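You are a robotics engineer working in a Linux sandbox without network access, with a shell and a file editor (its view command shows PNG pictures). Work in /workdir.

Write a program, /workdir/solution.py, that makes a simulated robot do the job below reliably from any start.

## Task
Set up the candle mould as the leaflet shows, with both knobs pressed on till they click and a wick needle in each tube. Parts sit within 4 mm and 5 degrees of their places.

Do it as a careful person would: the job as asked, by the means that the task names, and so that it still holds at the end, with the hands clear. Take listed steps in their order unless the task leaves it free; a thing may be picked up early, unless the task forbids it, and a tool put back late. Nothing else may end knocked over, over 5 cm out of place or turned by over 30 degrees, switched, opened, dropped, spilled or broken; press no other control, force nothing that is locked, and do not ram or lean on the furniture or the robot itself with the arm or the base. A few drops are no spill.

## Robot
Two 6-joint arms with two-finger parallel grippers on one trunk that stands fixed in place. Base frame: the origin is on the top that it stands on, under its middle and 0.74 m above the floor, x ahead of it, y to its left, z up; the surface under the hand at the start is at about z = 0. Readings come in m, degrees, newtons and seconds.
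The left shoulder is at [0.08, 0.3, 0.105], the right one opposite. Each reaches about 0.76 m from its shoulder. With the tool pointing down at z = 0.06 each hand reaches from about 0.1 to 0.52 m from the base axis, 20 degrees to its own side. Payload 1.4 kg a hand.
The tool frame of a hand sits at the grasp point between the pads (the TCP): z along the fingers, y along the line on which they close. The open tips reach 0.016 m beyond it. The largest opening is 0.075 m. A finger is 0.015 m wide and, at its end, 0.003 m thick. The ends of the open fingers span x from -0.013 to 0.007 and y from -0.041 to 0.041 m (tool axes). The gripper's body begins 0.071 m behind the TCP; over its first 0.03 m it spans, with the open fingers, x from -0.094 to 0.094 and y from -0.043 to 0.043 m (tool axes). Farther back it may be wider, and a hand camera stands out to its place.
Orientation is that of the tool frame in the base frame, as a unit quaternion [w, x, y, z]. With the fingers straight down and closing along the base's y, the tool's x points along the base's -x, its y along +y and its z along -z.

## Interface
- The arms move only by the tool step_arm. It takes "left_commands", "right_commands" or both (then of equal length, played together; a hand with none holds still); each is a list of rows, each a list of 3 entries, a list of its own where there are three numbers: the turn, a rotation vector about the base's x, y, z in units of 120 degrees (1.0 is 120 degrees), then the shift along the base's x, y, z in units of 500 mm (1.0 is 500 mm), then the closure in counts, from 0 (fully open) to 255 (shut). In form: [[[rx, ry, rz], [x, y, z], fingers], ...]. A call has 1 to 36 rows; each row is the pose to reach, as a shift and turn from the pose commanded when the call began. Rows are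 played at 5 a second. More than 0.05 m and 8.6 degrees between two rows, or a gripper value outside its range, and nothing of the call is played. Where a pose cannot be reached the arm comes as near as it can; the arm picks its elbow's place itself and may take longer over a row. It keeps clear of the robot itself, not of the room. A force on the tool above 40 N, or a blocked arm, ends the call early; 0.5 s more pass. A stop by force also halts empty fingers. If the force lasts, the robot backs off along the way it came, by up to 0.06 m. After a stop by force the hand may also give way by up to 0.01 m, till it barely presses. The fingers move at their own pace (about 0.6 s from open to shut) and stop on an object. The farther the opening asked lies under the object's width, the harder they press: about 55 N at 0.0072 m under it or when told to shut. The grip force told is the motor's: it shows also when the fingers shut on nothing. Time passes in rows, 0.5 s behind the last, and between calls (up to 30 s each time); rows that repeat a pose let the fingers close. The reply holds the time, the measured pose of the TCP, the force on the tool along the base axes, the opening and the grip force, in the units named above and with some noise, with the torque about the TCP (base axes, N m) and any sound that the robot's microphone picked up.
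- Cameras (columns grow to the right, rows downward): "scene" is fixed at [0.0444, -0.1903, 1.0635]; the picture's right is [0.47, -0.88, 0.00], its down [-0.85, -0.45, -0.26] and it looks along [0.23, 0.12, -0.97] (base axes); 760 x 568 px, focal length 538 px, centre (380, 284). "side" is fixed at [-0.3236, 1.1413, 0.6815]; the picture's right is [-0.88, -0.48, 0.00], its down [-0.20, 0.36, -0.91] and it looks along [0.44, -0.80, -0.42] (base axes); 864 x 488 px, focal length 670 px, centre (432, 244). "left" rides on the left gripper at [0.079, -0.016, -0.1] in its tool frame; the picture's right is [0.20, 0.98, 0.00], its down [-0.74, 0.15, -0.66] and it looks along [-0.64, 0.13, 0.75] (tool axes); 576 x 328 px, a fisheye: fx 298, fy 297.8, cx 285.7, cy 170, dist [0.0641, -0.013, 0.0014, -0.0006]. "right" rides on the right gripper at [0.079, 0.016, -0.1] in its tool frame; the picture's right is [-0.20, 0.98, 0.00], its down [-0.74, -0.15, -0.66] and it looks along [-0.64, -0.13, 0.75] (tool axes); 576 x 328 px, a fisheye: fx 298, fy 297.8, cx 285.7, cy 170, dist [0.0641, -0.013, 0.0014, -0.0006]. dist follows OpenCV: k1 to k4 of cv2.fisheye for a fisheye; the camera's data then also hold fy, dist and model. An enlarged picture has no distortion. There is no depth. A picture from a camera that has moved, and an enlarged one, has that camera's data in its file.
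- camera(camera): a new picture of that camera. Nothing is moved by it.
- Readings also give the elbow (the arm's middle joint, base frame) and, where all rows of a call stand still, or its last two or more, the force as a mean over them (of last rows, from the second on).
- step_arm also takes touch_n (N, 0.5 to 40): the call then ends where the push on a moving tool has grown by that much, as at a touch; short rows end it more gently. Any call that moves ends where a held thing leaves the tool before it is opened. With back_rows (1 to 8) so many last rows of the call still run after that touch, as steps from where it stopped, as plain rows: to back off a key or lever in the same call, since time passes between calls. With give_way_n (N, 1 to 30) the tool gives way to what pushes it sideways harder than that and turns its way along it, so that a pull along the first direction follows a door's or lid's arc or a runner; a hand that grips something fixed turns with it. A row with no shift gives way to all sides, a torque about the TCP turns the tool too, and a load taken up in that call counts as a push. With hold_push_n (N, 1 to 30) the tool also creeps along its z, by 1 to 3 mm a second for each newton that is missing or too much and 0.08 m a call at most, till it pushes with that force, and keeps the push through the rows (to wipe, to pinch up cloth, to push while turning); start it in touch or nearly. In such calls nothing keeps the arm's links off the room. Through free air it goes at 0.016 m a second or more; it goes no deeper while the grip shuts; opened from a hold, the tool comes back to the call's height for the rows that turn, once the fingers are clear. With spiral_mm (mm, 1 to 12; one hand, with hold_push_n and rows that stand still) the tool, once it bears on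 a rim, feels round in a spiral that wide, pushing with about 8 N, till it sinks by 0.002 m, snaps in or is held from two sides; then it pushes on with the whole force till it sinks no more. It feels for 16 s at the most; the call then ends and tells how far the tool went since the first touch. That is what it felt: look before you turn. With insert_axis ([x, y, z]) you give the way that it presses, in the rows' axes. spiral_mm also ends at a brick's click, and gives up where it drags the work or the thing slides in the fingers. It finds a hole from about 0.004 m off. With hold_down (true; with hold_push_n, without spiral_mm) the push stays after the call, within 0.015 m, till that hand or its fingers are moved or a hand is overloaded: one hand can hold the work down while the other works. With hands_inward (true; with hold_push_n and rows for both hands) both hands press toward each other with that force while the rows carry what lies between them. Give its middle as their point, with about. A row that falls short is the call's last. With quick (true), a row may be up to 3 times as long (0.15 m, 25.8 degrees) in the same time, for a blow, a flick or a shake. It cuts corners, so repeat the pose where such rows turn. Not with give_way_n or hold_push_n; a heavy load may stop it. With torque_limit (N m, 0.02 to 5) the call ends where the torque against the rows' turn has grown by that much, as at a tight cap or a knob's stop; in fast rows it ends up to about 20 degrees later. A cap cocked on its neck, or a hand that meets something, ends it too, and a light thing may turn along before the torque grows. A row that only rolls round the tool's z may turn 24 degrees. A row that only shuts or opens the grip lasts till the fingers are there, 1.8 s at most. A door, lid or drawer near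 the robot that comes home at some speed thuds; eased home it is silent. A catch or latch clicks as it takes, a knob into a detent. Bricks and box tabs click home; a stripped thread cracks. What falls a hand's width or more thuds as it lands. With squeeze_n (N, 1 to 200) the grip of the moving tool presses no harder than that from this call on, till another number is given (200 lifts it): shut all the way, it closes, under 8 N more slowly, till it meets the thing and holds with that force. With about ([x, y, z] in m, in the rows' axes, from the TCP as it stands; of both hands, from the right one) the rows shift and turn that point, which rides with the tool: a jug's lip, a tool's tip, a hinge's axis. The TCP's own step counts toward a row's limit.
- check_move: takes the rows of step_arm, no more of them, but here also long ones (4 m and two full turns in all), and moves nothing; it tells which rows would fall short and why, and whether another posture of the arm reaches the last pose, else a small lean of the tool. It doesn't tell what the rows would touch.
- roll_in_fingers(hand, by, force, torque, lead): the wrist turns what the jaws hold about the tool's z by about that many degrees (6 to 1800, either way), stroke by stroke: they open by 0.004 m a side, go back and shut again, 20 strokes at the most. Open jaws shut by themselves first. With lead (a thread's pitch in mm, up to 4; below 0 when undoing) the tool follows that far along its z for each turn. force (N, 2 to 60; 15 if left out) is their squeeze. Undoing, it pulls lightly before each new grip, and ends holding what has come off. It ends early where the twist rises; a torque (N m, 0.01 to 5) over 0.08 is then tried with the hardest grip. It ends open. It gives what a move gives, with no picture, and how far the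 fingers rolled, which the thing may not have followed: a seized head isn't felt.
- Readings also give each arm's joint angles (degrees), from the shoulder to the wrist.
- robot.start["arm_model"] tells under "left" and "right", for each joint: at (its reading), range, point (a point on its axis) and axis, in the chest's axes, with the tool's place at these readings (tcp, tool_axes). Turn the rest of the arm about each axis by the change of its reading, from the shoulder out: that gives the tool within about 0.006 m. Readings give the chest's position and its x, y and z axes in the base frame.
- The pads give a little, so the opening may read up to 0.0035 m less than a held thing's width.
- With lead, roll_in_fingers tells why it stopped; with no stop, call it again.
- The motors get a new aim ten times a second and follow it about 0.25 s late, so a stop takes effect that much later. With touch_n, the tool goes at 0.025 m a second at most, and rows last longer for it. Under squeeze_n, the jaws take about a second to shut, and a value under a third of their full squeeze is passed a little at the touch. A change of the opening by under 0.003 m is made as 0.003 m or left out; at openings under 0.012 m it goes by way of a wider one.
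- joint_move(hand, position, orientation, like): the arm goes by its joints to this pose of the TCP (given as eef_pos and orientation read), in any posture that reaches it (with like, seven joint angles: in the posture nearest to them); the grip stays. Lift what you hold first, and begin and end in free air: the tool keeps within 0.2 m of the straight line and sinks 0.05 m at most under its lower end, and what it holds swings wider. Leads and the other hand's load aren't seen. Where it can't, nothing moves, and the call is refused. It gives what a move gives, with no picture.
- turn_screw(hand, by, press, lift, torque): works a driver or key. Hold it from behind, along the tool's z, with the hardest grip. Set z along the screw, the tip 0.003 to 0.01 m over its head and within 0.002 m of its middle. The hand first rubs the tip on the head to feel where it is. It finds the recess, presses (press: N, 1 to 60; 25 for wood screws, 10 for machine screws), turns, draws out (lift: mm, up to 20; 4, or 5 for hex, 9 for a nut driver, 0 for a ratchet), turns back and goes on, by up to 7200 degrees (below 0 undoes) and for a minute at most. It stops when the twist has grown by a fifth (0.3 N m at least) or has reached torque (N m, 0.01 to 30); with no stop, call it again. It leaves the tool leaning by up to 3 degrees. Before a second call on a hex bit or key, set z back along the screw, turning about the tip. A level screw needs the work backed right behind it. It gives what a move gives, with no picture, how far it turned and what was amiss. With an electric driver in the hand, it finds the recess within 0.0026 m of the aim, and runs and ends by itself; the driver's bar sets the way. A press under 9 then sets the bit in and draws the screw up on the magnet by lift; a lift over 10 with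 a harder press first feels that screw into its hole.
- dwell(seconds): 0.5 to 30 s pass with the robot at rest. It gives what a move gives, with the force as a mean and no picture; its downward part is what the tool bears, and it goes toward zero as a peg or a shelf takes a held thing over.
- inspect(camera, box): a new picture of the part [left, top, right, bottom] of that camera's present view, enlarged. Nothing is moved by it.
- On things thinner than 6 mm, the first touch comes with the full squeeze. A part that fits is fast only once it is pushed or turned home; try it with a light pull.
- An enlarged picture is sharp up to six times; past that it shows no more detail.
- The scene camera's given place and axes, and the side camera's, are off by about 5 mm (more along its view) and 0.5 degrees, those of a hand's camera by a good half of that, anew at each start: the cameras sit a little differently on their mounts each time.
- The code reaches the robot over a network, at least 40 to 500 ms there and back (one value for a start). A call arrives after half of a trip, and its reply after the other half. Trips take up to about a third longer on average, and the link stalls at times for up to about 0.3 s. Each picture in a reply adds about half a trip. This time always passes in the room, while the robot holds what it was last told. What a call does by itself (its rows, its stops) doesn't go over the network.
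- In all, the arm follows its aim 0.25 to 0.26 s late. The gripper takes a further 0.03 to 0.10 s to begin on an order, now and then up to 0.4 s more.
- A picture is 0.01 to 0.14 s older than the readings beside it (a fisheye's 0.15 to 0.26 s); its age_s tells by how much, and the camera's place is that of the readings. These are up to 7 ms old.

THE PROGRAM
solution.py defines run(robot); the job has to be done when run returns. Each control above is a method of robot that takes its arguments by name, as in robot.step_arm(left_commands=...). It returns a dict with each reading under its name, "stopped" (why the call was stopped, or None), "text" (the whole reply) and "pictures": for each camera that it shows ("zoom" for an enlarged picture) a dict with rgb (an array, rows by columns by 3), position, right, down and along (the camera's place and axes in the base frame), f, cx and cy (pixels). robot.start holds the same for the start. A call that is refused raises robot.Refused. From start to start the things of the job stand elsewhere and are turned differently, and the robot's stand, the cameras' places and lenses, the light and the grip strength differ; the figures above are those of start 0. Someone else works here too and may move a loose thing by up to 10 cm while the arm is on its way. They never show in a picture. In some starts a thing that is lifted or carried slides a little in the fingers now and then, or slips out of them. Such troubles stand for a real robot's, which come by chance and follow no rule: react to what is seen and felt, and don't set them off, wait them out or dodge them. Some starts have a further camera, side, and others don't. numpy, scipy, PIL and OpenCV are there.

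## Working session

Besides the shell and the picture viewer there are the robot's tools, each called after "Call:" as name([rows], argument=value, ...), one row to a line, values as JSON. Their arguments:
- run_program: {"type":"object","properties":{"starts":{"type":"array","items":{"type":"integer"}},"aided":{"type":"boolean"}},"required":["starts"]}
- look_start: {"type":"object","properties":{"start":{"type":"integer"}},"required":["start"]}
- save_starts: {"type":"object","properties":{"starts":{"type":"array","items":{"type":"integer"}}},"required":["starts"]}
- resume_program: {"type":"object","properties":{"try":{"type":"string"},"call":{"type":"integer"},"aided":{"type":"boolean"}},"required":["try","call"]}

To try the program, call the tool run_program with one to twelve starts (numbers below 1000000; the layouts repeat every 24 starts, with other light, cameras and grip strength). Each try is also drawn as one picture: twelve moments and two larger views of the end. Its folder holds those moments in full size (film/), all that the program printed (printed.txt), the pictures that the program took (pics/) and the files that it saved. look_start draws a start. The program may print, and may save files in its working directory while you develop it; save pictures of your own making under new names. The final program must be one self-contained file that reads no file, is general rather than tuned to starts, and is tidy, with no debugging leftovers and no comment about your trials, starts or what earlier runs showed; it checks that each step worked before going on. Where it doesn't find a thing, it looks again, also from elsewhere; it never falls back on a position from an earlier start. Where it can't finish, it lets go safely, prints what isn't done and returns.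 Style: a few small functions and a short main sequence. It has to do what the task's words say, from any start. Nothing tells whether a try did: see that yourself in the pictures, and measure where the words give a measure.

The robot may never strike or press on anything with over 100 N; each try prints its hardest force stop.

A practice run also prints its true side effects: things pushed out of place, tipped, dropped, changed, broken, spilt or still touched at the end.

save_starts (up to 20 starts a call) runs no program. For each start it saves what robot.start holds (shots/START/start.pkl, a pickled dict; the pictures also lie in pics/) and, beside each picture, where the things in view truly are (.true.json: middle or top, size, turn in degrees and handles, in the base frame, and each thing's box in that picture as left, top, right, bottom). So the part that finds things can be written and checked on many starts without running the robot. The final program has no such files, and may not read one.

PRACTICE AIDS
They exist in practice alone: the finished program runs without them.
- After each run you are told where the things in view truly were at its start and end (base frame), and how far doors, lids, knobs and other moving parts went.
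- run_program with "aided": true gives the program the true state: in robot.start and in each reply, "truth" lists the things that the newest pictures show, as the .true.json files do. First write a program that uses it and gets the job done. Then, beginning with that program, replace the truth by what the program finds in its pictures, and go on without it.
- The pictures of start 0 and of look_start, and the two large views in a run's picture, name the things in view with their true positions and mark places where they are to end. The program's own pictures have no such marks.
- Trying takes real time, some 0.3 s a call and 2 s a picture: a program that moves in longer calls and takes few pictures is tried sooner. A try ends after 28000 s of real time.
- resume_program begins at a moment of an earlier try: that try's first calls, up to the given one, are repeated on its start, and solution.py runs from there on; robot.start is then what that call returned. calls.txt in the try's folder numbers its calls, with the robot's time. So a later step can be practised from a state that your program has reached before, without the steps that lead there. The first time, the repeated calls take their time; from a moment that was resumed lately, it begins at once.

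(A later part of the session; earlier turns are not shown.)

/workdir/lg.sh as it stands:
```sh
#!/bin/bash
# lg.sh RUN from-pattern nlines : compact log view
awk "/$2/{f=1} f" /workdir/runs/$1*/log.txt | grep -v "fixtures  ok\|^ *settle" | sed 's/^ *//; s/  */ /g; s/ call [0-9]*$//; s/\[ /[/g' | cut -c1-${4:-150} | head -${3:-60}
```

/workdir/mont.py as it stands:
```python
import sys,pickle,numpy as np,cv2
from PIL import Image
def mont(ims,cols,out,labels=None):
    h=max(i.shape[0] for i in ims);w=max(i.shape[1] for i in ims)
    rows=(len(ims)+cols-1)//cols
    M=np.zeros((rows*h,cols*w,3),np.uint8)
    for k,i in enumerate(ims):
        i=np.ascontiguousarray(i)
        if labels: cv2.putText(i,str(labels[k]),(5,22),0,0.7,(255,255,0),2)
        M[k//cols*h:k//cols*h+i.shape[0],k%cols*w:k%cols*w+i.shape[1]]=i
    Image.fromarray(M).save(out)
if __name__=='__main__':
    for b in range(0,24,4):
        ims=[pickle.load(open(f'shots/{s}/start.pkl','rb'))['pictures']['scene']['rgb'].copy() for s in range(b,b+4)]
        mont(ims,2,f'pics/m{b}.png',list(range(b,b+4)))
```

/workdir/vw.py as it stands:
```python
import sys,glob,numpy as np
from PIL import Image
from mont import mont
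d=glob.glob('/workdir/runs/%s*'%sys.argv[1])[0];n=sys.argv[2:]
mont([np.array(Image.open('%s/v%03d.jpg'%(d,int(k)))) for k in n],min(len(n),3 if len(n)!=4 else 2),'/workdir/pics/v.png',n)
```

Call:
run_program(starts=[1,0,3], aided=true)

```text
start 1: the program ran to its end; ended at 859 s after 728 calls; force stops 0; side effects: none; picture: runs/019_start1/film.png
truly, at the start (base frame, m): rack plate middle [0.149, -0.117, 0.006], turned 120.0 degrees; slim mould tube middle [0.308, 0.192, 0.067], turned -90.0 degrees; blue wick needle middle [0.346, -0.33, 0.062], turned -90.0 degrees; slim mould tube middle [0.308, 0.128, 0.067], turned -90.0 degrees; blue wick needle middle [0.346, -0.394, 0.062], turned -90.0 degrees; thick mould tube middle [0.216, 0.194, 0.016], turned -18.0 degrees; red wick needle middle [0.183, -0.427, 0.011], turned -107.0 degrees; thick mould tube middle [0.279, 0.075, 0.015], turned -98.0 degrees; red wick needle middle [0.291, -0.531, 0.011], turned 80.0 degrees; black knob middle [0.42, -0.089, 0.015], turned -10.0 degrees; black knob middle [0.382, -0.24, 0.015], turned -151.0 degrees; candle mould leaflet middle [0.588, -0.234, 0.133], turned -80.0 degrees
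truly, at the end (base frame, m): rack plate middle [0.331, -0.099, 0.081], turned 90.0 degrees; slim mould tube middle [0.33, -0.169, 0.069], turned -104.0 degrees; blue wick needle middle [0.33, -0.031, 0.097], turned -113.0 degrees; slim mould tube middle [0.33, -0.031, 0.069], turned -179.0 degrees; blue wick needle middle [0.331, -0.168, 0.097], turned -97.0 degrees; thick mould tube middle [0.33, -0.124, 0.069], turned 93.0 degrees; red wick needle middle [0.331, -0.124, 0.097], turned 64.0 degrees; thick mould tube middle [0.33, -0.076, 0.069], turned 148.0 degrees; red wick needle middle [0.33, -0.076, 0.097], turned 102.0 degrees; black knob middle [0.33, 0.008, 0.102], turned -45.0 degrees; black knob middle [0.33, -0.208, 0.102], turned -76.0 degrees

start 0: the program ran to its end; ended at 1203 s after 1000 calls; force stops 1, the hardest at 41 N; side effects: none; picture: runs/019_start0/film.png
truly, at the start (base frame, m): rack plate middle [0.247, -0.036, 0.013], turned -76.0 degrees; slim mould tube middle [0.308, 0.392, 0.067], turned -90.0 degrees; blue wick needle middle [0.346, -0.13, 0.062], turned -90.0 degrees; slim mould tube middle [0.308, 0.328, 0.067], turned -90.0 degrees; blue wick needle middle [0.346, -0.194, 0.062], turned -90.0 degrees; thick mould tube middle [0.392, 0.475, 0.015], turned -58.0 degrees; red wick needle middle [0.192, -0.257, 0.011], turned 68.0 degrees; thick mould tube middle [0.396, 0.104, 0.016], turned -176.0 degrees; red wick needle middle [0.252, -0.268, 0.011], turned -160.0 degrees; black knob middle [0.235, 0.196, 0.015], turned 159.0 degrees; black knob middle [0.113, 0.11, 0.015], turned -138.0 degrees; candle mould leaflet middle [0.562, 0.001, 0.133], turned -82.0 degrees
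truly, at the end (base frame, m): rack plate middle [0.331, 0.099, 0.081], turned -90.0 degrees; slim mould tube middle [0.331, 0.03, 0.069], turned -135.0 degrees; blue wick needle middle [0.346, -0.13, 0.062], turned -90.0 degrees; slim mould tube middle [0.33, 0.168, 0.069], turned -135.0 degrees; blue wick needle middle [0.346, -0.194, 0.062], turned -90.0 degrees; thick mould tube middle [0.332, 0.125, 0.083], turned -105.0 degrees; red wick needle middle [0.312, 0.123, 0.102], turned 119.0 degrees; thick mould tube middle [0.33, 0.076, 0.069], turned 89.0 degrees; red wick needle middle [0.327, 0.108, 0.083], turned 71.0 degrees; black knob middle [0.33, 0.208, 0.104], turned -163.0 degrees; black knob middle [0.33, -0.008, 0.104], turned 173.0 degrees
the thick tube did not go down
a pose is out of reach
the thick tube cannot be set down as it is held
the right arm was stopped: stopped in row 6 (right hand): the arm was blocked; the commanded pose is now the measured one
a pose is out of reach
the red needle cannot be set down as it is held
the right arm was stopped: stopped in row 2 (right hand): the held thing left the tool; the commanded pose is now the measured one
the right arm was stopped: stopped in row 1 (right hand): the arm was blocked; the commanded pose is now the measured one
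the right arm was stopped: stopped in row 1 (right hand): the arm was blocked; the commanded pose is now the measured one
the red needle cannot be set down as it is held
a pose is out of reach
the red needle cannot be set down as it is held
the red needle cannot be set down as it is held
the right arm was stopped: stopped in row 18 (right hand): the force on the tool passed its limit at 41 N (the readings are from after the stop); the commanded pose is now the measured one
the red needle cannot be set down as it is held
no red needle is found
no red needle is found
no red needle is found
no red needle is found

start 3: the program ran to its end; ended at 1162 s after 713 calls; force stops 0; side effects: none; picture: runs/019_start3/film.png
truly, at the start (base frame, m): rack plate middle [0.228, 0.1, 0.018], turned -90.0 degrees; slim mould tube middle [0.308, 0.392, 0.067], turned -90.0 degrees; blue wick needle middle [0.346, -0.13, 0.062], turned -90.0 degrees; slim mould tube middle [0.308, 0.328, 0.067], turned -90.0 degrees; blue wick needle middle [0.346, -0.194, 0.062], turned -90.0 degrees; thick mould tube middle [0.335, 0.262, 0.016], turned 90.0 degrees; red wick needle middle [0.299, -0.059, 0.011], turned -110.0 degrees; thick mould tube middle [0.458, 0.2, 0.016], turned -175.0 degrees; red wick needle middle [0.52, -0.204, 0.011], turned -116.0 degrees; black knob middle [0.147, 0.164, 0.015], turned 153.0 degrees; black knob middle [0.463, -0.038, 0.015], turned 3.0 degrees; candle mould leaflet middle [0.633, 0.134, 0.133], turned -90.0 degrees
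truly, at the end (base frame, m): rack plate middle [0.33, 0.101, 0.081], turned -90.0 degrees; slim mould tube middle [0.33, 0.031, 0.069], turned 125.0 degrees; blue wick needle middle [0.346, -0.13, 0.062], turned -90.0 degrees; slim mould tube middle [0.33, 0.17, 0.069], turned -165.0 degrees; blue wick needle middle [0.346, -0.194, 0.062], turned -90.0 degrees; thick mould tube middle [0.33, 0.076, 0.069], turned 31.0 degrees; red wick needle middle [0.33, 0.124, 0.097], turned 108.0 degrees; thick mould tube middle [0.33, 0.124, 0.069], turned 116.0 degrees; red wick needle middle [0.33, 0.075, 0.097], turned 84.0 degrees; black knob middle [0.33, 0.208, 0.102], turned 92.0 degrees; black knob middle [0.33, -0.008, 0.102], turned 34.0 degrees
the red needle is not where it was
the red needle is not where it was
the red needle does not lie as planned
no red needle is found
the red needle is not where it was
the red needle is not where it was
```

View /workdir/runs/019_start1/film.png

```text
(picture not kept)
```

```bash
cd /workdir && ./lg.sh 019_start0 "> put  thick" 200 140 | grep -v "^glide \|^cmd\|> line_up" | head -64; grep -h "snap\|= True\|= False" runs/019_start0/log.txt | head -8
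```

```text
> put thick tube[38. 361. 71.] to[-0. 24. 69.] call 233 t164
v30 part thick tube ok q0.66 len238 moved [1.5 1.9 -0.2] [-0.7 1.2 0.1] err [-22. -12.4 1.3] true [62. 376. 69.] yaw -59.0 tilt 91
v31 fixtures FAIL q0.00 len0 moved [0. 0. 0.] [0. 0. 0.] 
v31 part thick tube ok q0.71 len236 moved [1. -0.7 2.5] [0. 0.2 -0. ] err [3.1 0.1 -22.7] true [-3. 28. 184.] yaw -104.0 tilt 178
> lower thick tube[0. 28. 161.] call 239 t169
v32 fixtures FAIL q0.41 len97 moved [0. 0. 0.] [0. 0. 0.] 
v32 part thick tube ok q0.69 len241 moved [-0.1 -0.1 0.1] [0.1 0.1 -0. ] err [2.9 -0.4 -21.9] true [-3. 25. 173.] yaw -104.0 tilt 178
v33 part thick tube ok q0.74 len213 moved [-0.1 -0. 1.9] [-0.1 0.1 0. ] err [2.9 1.7 -21.8] true [-4. 24. 149.] yaw -105.0 tilt 178
v34 part thick tube ok q0.74 len208 moved [0.1 -0. -0.6] [-0. -0. -0.] err [2.8 1.5 -22.2] true [-3. 23. 148.] yaw -105.0 tilt 177
> slide_down left 114.5 call 259 t178
= True z 109.2
v35 part thick tube ok q0.58 len147 moved [1. 0.6 -1.9] [0.1 0.3 0. ] err [0. 0.6 -11.8] true [1. 24. 79.] yaw -105.0 tilt 180
> move_home to[0. -24. 69.] call 281 t186
> carry thick tube[67. 5. 15.] move(left cost 6.6 lean -60 at [-5.9 0. 107.7])to[0. -24. 69.] call 281 t188
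> take thick tube[67. 5. 15.] move(left cost 6.6 lean -60 at [-5.9 0. 107.7])to[0. -24. 69.] call 281 t188
v36 part thick tube ok q0.90 len314 moved [-0.7 0.2 0.8] [0.2 0. -0. ] err [-1. 0.9 0.2] true [67. 4. 16.] yaw -176.0 tilt 90
v37 part thick tube ok q0.77 len257 moved [0.1 -0.3 -0.2] [-0.1 -0. -0. ] err [-1. 0.3 -0.2] true [67. 4. 16.] yaw -176.0 tilt 90
> put thick tube[67. 5. 70.] to[0. -24. 69.] call 301 t197
v38 part thick tube ok q0.73 len208 moved [-0.9 -1.1 -1. ] [0. 0. 0.3] err [-0.2 -0.6 0.3] true [67. 5. 68.] yaw -176.0 tilt 90
v39 part thick tube ok q0.75 len205 moved [-0.8 0.4 -0.3] [1. 0.6 -0.1] err [-0.7 1.7 -0.8] true [-5. -27. 159.] yaw 90.0 tilt 2
> lower thick tube[-6. -25. 158.] call 307 t204
v40 part thick tube ok q0.92 len213 moved [0.5 -1.1 1.5] [-0.7 -0.7 0. ] err [-0.4 0.8 0.8] true [-1. -28. 149.] yaw 90.0 tilt 1
v41 part thick tube ok q0.78 len210 moved [-0.4 -0.3 0.8] [-0.4 -0. 0. ] err [-0.9 0.8 1.3] true [0. -25. 150.] yaw 90.0 tilt 0
v42 part thick tube ok q0.85 len214 moved [-1.9 0.1 0.8] [-0. 1.7 0. ] err [-3. 0.1 1.8] true [1. -24. 127.] yaw 90.0 tilt 0
v43 part thick tube ok q0.71 len213 moved [-2.2 0.1 0.2] [0. 1.7 -0. ] err [-4.8 0.4 2.7] true [3. -24. 124.] yaw 90.0 tilt 2
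v44 part thick tube ok q0.70 len211 moved [-0.2 0.1 -0.5] [-0. 0.3 0. ] err [-5.5 0.3 1.4] true [4. -24. 124.] yaw 90.0 tilt 3
v45 part thick tube ok q0.69 len211 moved [-0.9 0. 0.4] [0.2 1.1 -0. ] err [-5.6 0.3 1.6] true [4. -24. 125.] yaw 90.0 tilt 3
v46 part thick tube ok q0.68 len213 moved [-1.5 -0.2 0.1] [-0.3 1.7 -0. ] err [-6.5 0.2 2.2] true [5. -24. 125.] yaw 90.0 tilt 2
> slide_down left 119.3 call 351 t226
= False z 168.9
TROUBLE the thick tube did not go down
TROUBLE the thick tube did not go down
> put thick tube[-1. -25. 156.] to[0. -24. 69.] call 371 t238
v47 part thick tube ok q0.52 len216 moved [-4.1 -0.9 1.3] [-1.1 4.4 -0.1] err [6.2 3.5 2.4] true [-11. -29. 156.] yaw 90.0 tilt 20
v48 part thick tube ok q0.92 len268 moved [-8.2 -3.6 -0.1] [-4.5 13.7 -0.3] err [-1.9 0.9 2.1] true [-7. -30. 160.] yaw 90.0 tilt 16
> lower thick tube[-9. -29. 162.] call 376 t242
TROUBLE a pose is out of reach
TROUBLE a pose is out of reach
TROUBLE a pose is out of reach
> put thick tube[-5. -28. 157.] to[0. -24. 69.] call 378 t243
v49 part thick tube ok q0.79 len271 moved [1.1 -0.1 -1.5] [-0.3 0.9 -0. ] err [-1.4 0.8 0.4] true [-3. -27. 153.] yaw 90.0 tilt 9
TROUBLE the thick tube cannot be set down as it is held
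> spot_aside thick tube[-4. -26. 153.] call 380 t245
> put thick tube[-4. -26. 153.] to[-124. 273. 16.] call 380 t246
v50 part thick tube ok q0.78 len271 moved [0.3 0. -0.4] [-0. 0.1 -0. ] err [-1.1 0.7 -0. ] true [-3. -27. 153.] yaw 90.0 tilt 9
v51 part thick tube ok q0.80 len268 moved [0.4 0.2 -1.5] [-1.3 0.3 -0.9] err [0.6 -0. -1.5] true [-127. 274. 71.] yaw -12.0 tilt 89
> lower thick tube[-126. 274. 70.] call 387 t256
> slide_down left 28.74 call 393 t258
= True z 23.9
v52 part thick tube ok q0.87 len414 moved [-0.4 -0.1 0.1] [0.1 -0. 1. ] err [0.3 -0.3 0.6] true [-125. 273. 15.] yaw -9.0 tilt 90
> move_home to[0. -24. 69.] call 407 t263
> carry thick tube[-125. 273. 16.] move(left cost 1.3 lean 50 at [7.4 0. 112.6])to[0. -24. 69.] call 407 t266
> take thick tube[-125. 273. 16.] move(left cost 1.3 lean 50 at [7.4 0. 112.6])to[0. -24. 69.] call 407 t266
v53 part thick tube ok q0.94 len397 moved [-1. 0.2 0.6] [0.3 -0. 0. ] err [-0.6 0. 1.2] true [-125. 273. 15.] yaw -9.0 tilt 90
v54 part thick tube ok q0.93 len397 moved [0. -0.2 0.1] [-0.2 0. 0. ] err [-0.4 -0.2 1.4] true [-125. 273. 15.] yaw -9.0 tilt 90
> put thick tube[-125. 272. 71.] to[0. -24. 69.] call 427 t276
v55 part thick tube ok q0.88 len340 moved [-0.4 -0.1 -0.4] [0.5 -0.1 -0.2] err [0.3 0.3 1.2] true [-126. 272. 69.] yaw -10.0 tilt 90
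v56 part thick tube ok q0.95 len340 moved [-0.1 0.9 0. ] [0.1 0. 0. ] err [0.7 1.1 0.4] true [-6. -18. 159.] yaw 90.0 tilt 2
> lower thick tube[-5. -17. 159.] call 433 t283
v57 part thick tube ok q0.96 len339 moved [0.1 0.1 0. ] [-0.1 0.3 0. ] err [0.8 1.1 0.4] true [-2. -24. 150.] yaw 90.0 tilt 1
v58 part thick tube ok q0.97 len339 moved [0.3 0.2 0.1] [0. -0.1 -0. ] err [0.7 1.1 -0.5] true [-1. -24. 151.] yaw 90.0 tilt 1
v59 part thick tube ok q0.90 len285 moved [-0.2 -0.2 -0.2] [-0.1 0.3 -0. ] err [0.3 0.3 0.2] true [0. -24. 128.] yaw 90.0 tilt 1
> slide_down left 126.3 call 451 t292
= True z 122.1
        = True z 88.5
        = True z 115.8
      !! call 142 step_arm None ['heard: snap']
      = True z 114.2
        = True z 115.1
      !! call 204 step_arm None ['heard: snap']
      = True z 113.2
        = True z 109.2
```

```bash
cd /workdir && python vw.py 019_start0 28 30 40 42 45 38; grep "v2[89] part\|v1 part thick" runs/019_start0/log.txt
```

```text
    v1 part thick tube ok q1.00 len394 moved [ 0.  0. -0.] [-0.1 -0.  -0. ] err [-0.3  0.7 -0.6] true [67.  4. 16.] yaw -176.0 tilt 90
    v1 part thick tube ok q0.56 len252 moved [-0.7 -0.4 -0.1] [ 0.  -0.  -0.4] err [-25.1 -16.5   0.4] true [ 63. 375.  15.] yaw -58.0 tilt 90
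    v28 part thick tube ok q0.73 len310 moved [1.7 2.4 1.2] [-0.1  0.4  4. ] err [-23.4 -14.1   1.6] true [ 63. 375.  15.] yaw -58.0 tilt 90
    v29 part thick tube ok q0.73 len295 moved [-0.3 -0.1 -0.2] [-0.1 -0.1  0.1] err [-23.7 -14.3   1.3] true [ 63. 375.  15.] yaw -58.0 tilt 90
```

View /workdir/pics/v.png

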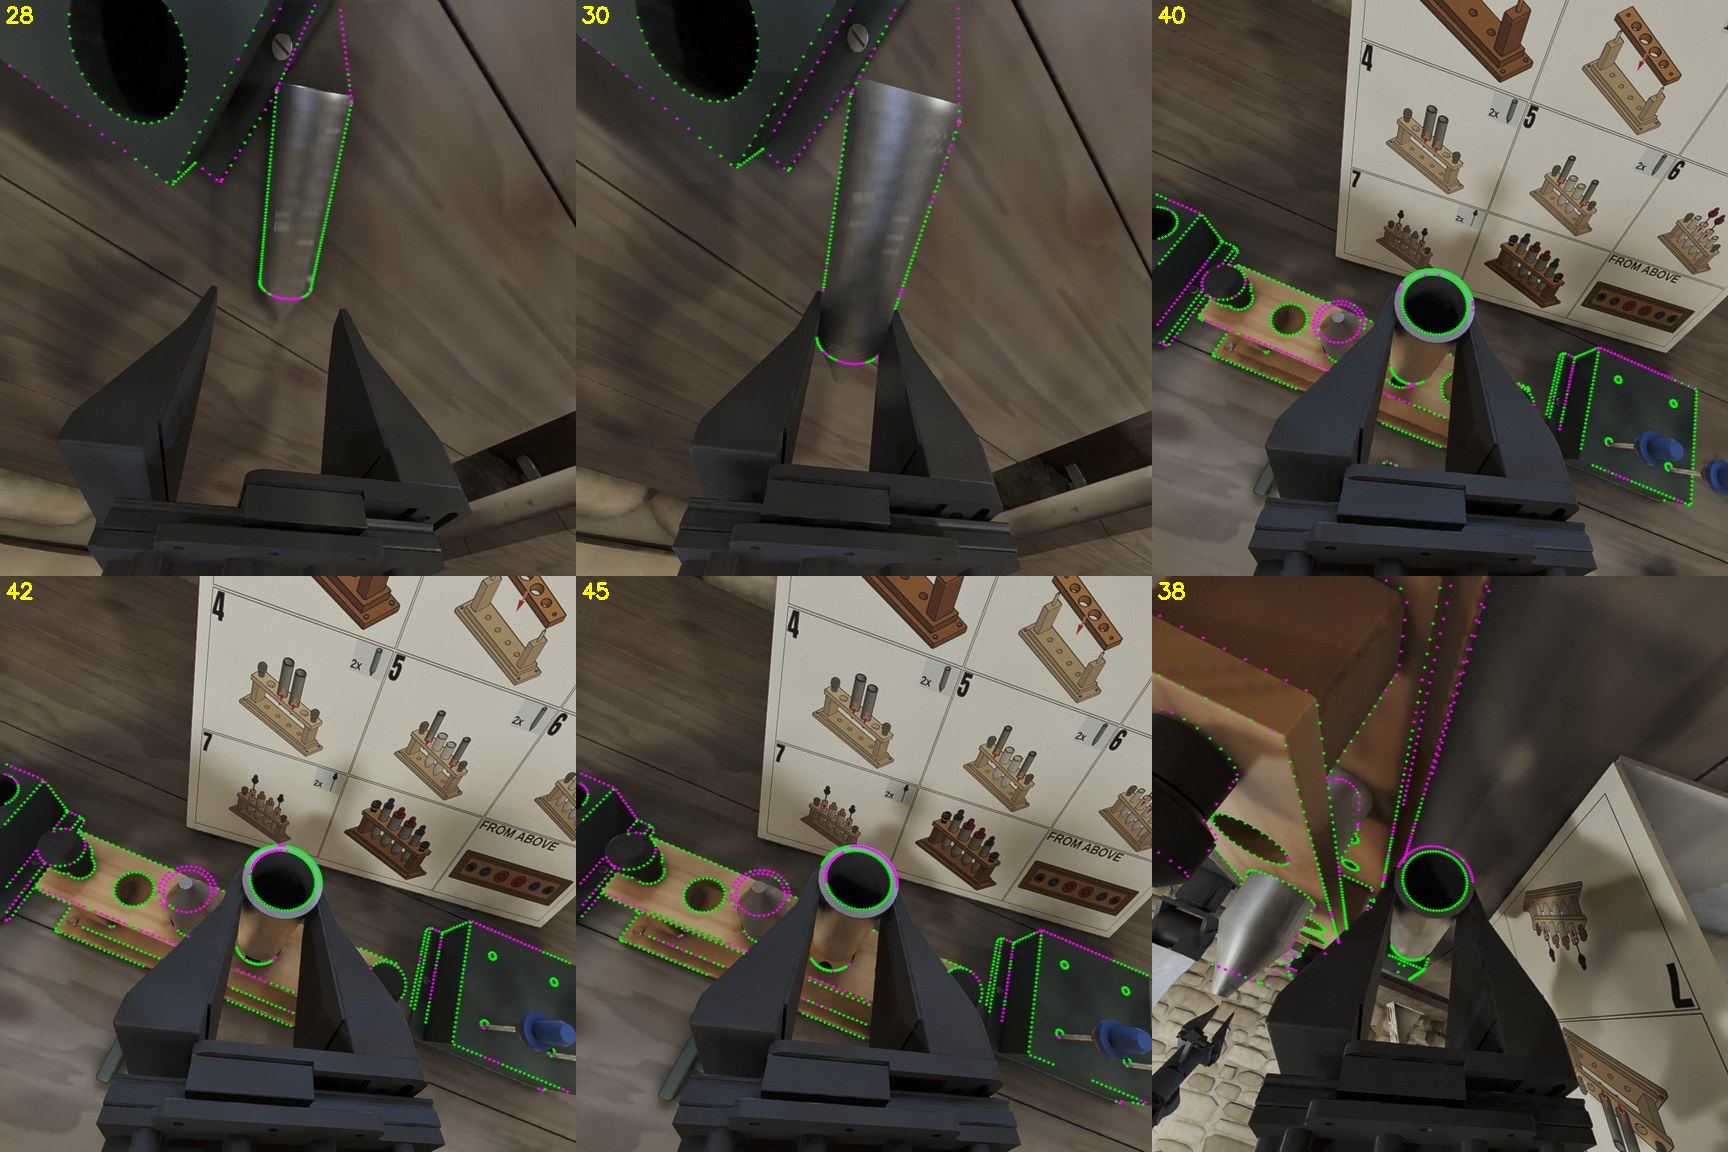

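```bash
cd /workdir && grep "v1 part red" runs/019_start3/log.txt; ./lg.sh 019_start3 "> carry  red" 300 150 | grep -v "^glide \|^cmd\|> line_up\|> let_go\|> look_r\|> take\|> lower\|slide_d\|move_home" | uniq | head -60
```

```text
    v1 part red needle ok q0.83 len475 moved [ 0. -0. -0.] [ 0.  0. -0.] err [-1.3 -0.8 -0.2] true [ 191. -304.   11.] yaw -116.0 tilt 80
    v1 part red needle ok q0.78 len474 moved [ 0. -0.  0.] [-0.  -0.1  0. ] err [-1.1 -0.3 -0.1] true [ -30. -159.   11.] yaw -110.0 tilt 80
> carry red needle[-31. -159. 11.] move(right cost 1.7 lean 50 at [11.6 0. 108.1])to[0. 24. 97.] call 486 t344
v61 part red needle ok q0.71 len466 moved [0.2 -0.1 -0.8] [0.1 0. 0.2] err [-0.9 -0.4 -1. ] true [-30. -159. 11.] yaw -110.0 tilt 80
v62 part red needle ok q0.73 len469 moved [0.2 0.1 -0.4] [-0.2 -0.3 -0. ] err [-0.6 -0.2 -1.5] true [-30. -159. 11.] yaw -110.0 tilt 80
> put red needle[-31. -159. 64.] to[0. 24. 97.] call 508 t358
v63 part red needle ok q0.81 len408 moved [1.2 -0.3 1. ] [-0.2 -0.6 0.1] err [-0.5 -0.1 -0.8] true [-30. -158. 66.] yaw -110.0 tilt 80
v64 part red needle ok q0.80 len460 moved [-0.7 -0.4 -1.4] [-0.2 0.5 -0. ] err [-0.3 0.6 0.2] true [-1. 21. 190.] yaw 108.0 tilt 1
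v65 part red needle ok q0.81 len464 moved [0.2 -0.2 -0.2] [-0. -0.2 0. ] err [0.3 0.8 -0.2] true [-1. 22. 187.] yaw 108.0 tilt 1
v66 part red needle ok q0.78 len360 moved [0.3 0.3 0.2] [0.1 -0.4 -0. ] err [0.7 0.7 -0.3] true [-1. 23. 111.] yaw 108.0 tilt 1
= True z 153.8
v67 part red needle ok q0.83 len299 moved [0.8 0.4 -0.6] [0.1 0.2 -0. ] err [-0.2 0.5 -0.6] true [1. 24. 97.] yaw 108.0 tilt 0
> carry red needle[190. -305. 11.] move(right cost 5.9 lean -60 at [-8.5 0. 108.2])to[0. -24. 97.] call 545 t382
v68 part red needle ok q0.93 len392 moved [1.4 -0.2 0.1] [-0.4 -0.7 -0.2] err [0.1 -1. -0.1] true [191. -304. 11.] yaw -116.0 tilt 80
v69 part red needle ok q0.88 len338 moved [0. 0.1 0.2] [-0. -0. -0.1] err [0.1 -0.9 0. ] true [191. -304. 11.] yaw -116.0 tilt 80
> put red needle[190. -304. 66.] to[0. -24. 97.] call 568 t393
v70 part red needle ok q0.77 len129 moved [1.3 -0.9 1.1] [-0.6 -1. -0.1] err [0.3 -1.2 -0.3] true [191. -304. 67.] yaw -117.0 tilt 81
v71 part red needle ok q0.51 len131 moved [-3.9 -0.8 0.5] [-0.4 3. 0. ] err [-2.6 -1.5 -0.6] true [-1. -26. 196.] yaw 85.0 tilt 1
v72 part red needle ok q0.61 len139 moved [0.1 0.1 -0.1] [0.2 0.4 0. ] err [-2.5 -0.6 -1.4] true [3. -21. 190.] yaw 85.0 tilt 4
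v73 part red needle ok q0.68 len131 moved [-0.9 0.7 -0.6] [0.5 0.5 0. ] err [-2.8 -0.7 -0.9] true [3. -23. 184.] yaw 85.0 tilt 4
v74 part red needle ok q0.68 len135 moved [0.3 0.2 0.2] [-0. 0.3 -0. ] err [-2.8 -0.5 -0.9] true [3. -25. 109.] yaw 85.0 tilt 4
v75 part red needle ok q0.65 len136 moved [0.5 -0.3 -0.2] [-0.1 -0.5 0. ] err [-3. -0.1 -1.6] true [2. -23. 113.] yaw 85.0 tilt 4
!! call 599 step_arm None ['right hand out of reach, approached as far as the arm can: row 1 (row 1: joint 6 at its end (1 is at the shoulder); short 
v76 part red needle ok q0.63 len137 moved [-0.3 0.1 0.3] [0. 0.6 -0. ] err [-2.6 -0.6 -1.1] true [1. -23. 112.] yaw 85.0 tilt 4
!! call 607 step_arm None ['right hand out of reach, approached as far as the arm can: row 1 (row 1: joint 6 at its end (1 is at the shoulder); short 
v77 part red needle ok q0.62 len138 moved [0.1 0.1 -0.1] [-0. -0.4 0. ] err [-2.6 0.2 -1.5] true [2. -24. 112.] yaw 85.0 tilt 5
!! call 617 step_arm None ['right hand out of reach, approached as far as the arm can: row 1 (row 1: joint 6 at its end (1 is at the shoulder); short 
= True z 152.7
v78 part red needle FAIL q0.46 len199 moved [0. 0. 0.] [0. 0. 0.] err [-1. 1. -0.] true [1. -25. 97.] yaw 84.0 tilt 0
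v78 part red needle FAIL q0.22 len338 moved [0. 0. 0.] [0. 0. 0.] err [-1. 1. -0.] true [1. -25. 97.] yaw 84.0 tilt 0
TROUBLE the red needle is not where it was
> survey call 636 t438
v79 part red needle FAIL q0.49 len369 moved [0. 0. 0.] [0. 0. 0.] err [4.6 -26. 25.8] true [1. -25. 97.] yaw 84.0 tilt 0
> carry red needle[6. -51. 123.] move(right cost 2.8 lean 80 at [11.2 0. 100.9])to[0. -24. 97.] call 637 t443
v80 part red needle FAIL q0.36 len341 moved [0. 0. 0.] [0. 0. 0.] err [4.6 -26. 25.8] true [1. -25. 97.] yaw 84.0 tilt 0
v80 part red needle FAIL q0.25 len427 moved [0. 0. 0.] [0. 0. 0.] err [4.6 -26. 25.8] true [1. -25. 97.] yaw 84.0 tilt 0
TROUBLE the red needle is not where it was
> survey call 651 t456
v81 part red needle ok q0.55 len370 moved [0.5 0.8 0.1] [0.9 -0.4 -1.3] err [-13.6 5.9 14.8] true [1. -25. 97.] yaw 84.0 tilt 0
> carry red needle[-13. -19. 112.] move(left cost 1.7 lean 50 at [9.7 0. 106.5])to[0. -24. 97.] call 652 t462
v82 part red needle FAIL q0.23 len435 moved [0. 0. 0.] [0. 0. 0.] err [-13.6 5.9 14.8] true [1. -25. 97.] yaw 84.0 tilt 0
v82 part red needle ok q0.55 len326 moved [10.3 -0. -13.1] [-5.3 -12.4 -1.6] err [-3.3 5.9 1.7] true [1. -25. 97.] yaw 84.0 tilt 0
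TROUBLE the red needle does not lie as planned
> survey call 664 t470
> survey call 670 t479
> survey call 677 t488
v85 part red needle ok q0.56 len364 moved [1. 0.5 -0.1] [0.5 -1. -1.4] err [-13.1 6.2 14.5] true [1. -25. 97.] yaw 84.0 tilt 0
> carry red needle[-12. -19. 111.] move(right cost 2.0 lean 40 at [8.6 0. 108.1])to[0. -24. 97.] call 677 t492
v86 part red needle FAIL q0.32 len455 moved [0. 0. 0.] [0. 0. 0.] err [-13.1 6.2 14.5] true [1. -25. 97.] yaw 84.0 tilt 0
v86 part red needle FAIL q0.44 len392 moved [0. 0. 0.] [0. 0. 0.] err [-13.1 6.2 14.5] true [1. -25. 97.] yaw 84.0 tilt 0
TROUBLE the red needle is not where it was
> survey call 690 t505
v87 part red needle ok q0.50 len352 moved [0.1 -0.1 -0. ] [-0.1 -0. -0.2] err [13.3 13.8 25.8] true [1. -25. 97.] yaw 84.0 tilt 0
> carry red needle[14. -11. 123.] move(right cost 1.4 lean 40 at [8.6 0. 108.1])to[0. -24. 97.] call 691 t509
v88 part red needle FAIL q0.22 len325 moved [0. 0. 0.] [0. 0. 0.] err [13.3 13.8 25.8] true [1. -25. 97.] yaw 84.0 tilt 0
v88 part red needle FAIL q0.32 len220 moved [0. 0. 0.] [0. 0. 0.] err [13.3 13.8 25.8] true [1. -25. 97.] yaw 84.0 tilt 0
TROUBLE the red needle is not where it was
> survey call 705 t520
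> survey call 711 t528
end t533
```

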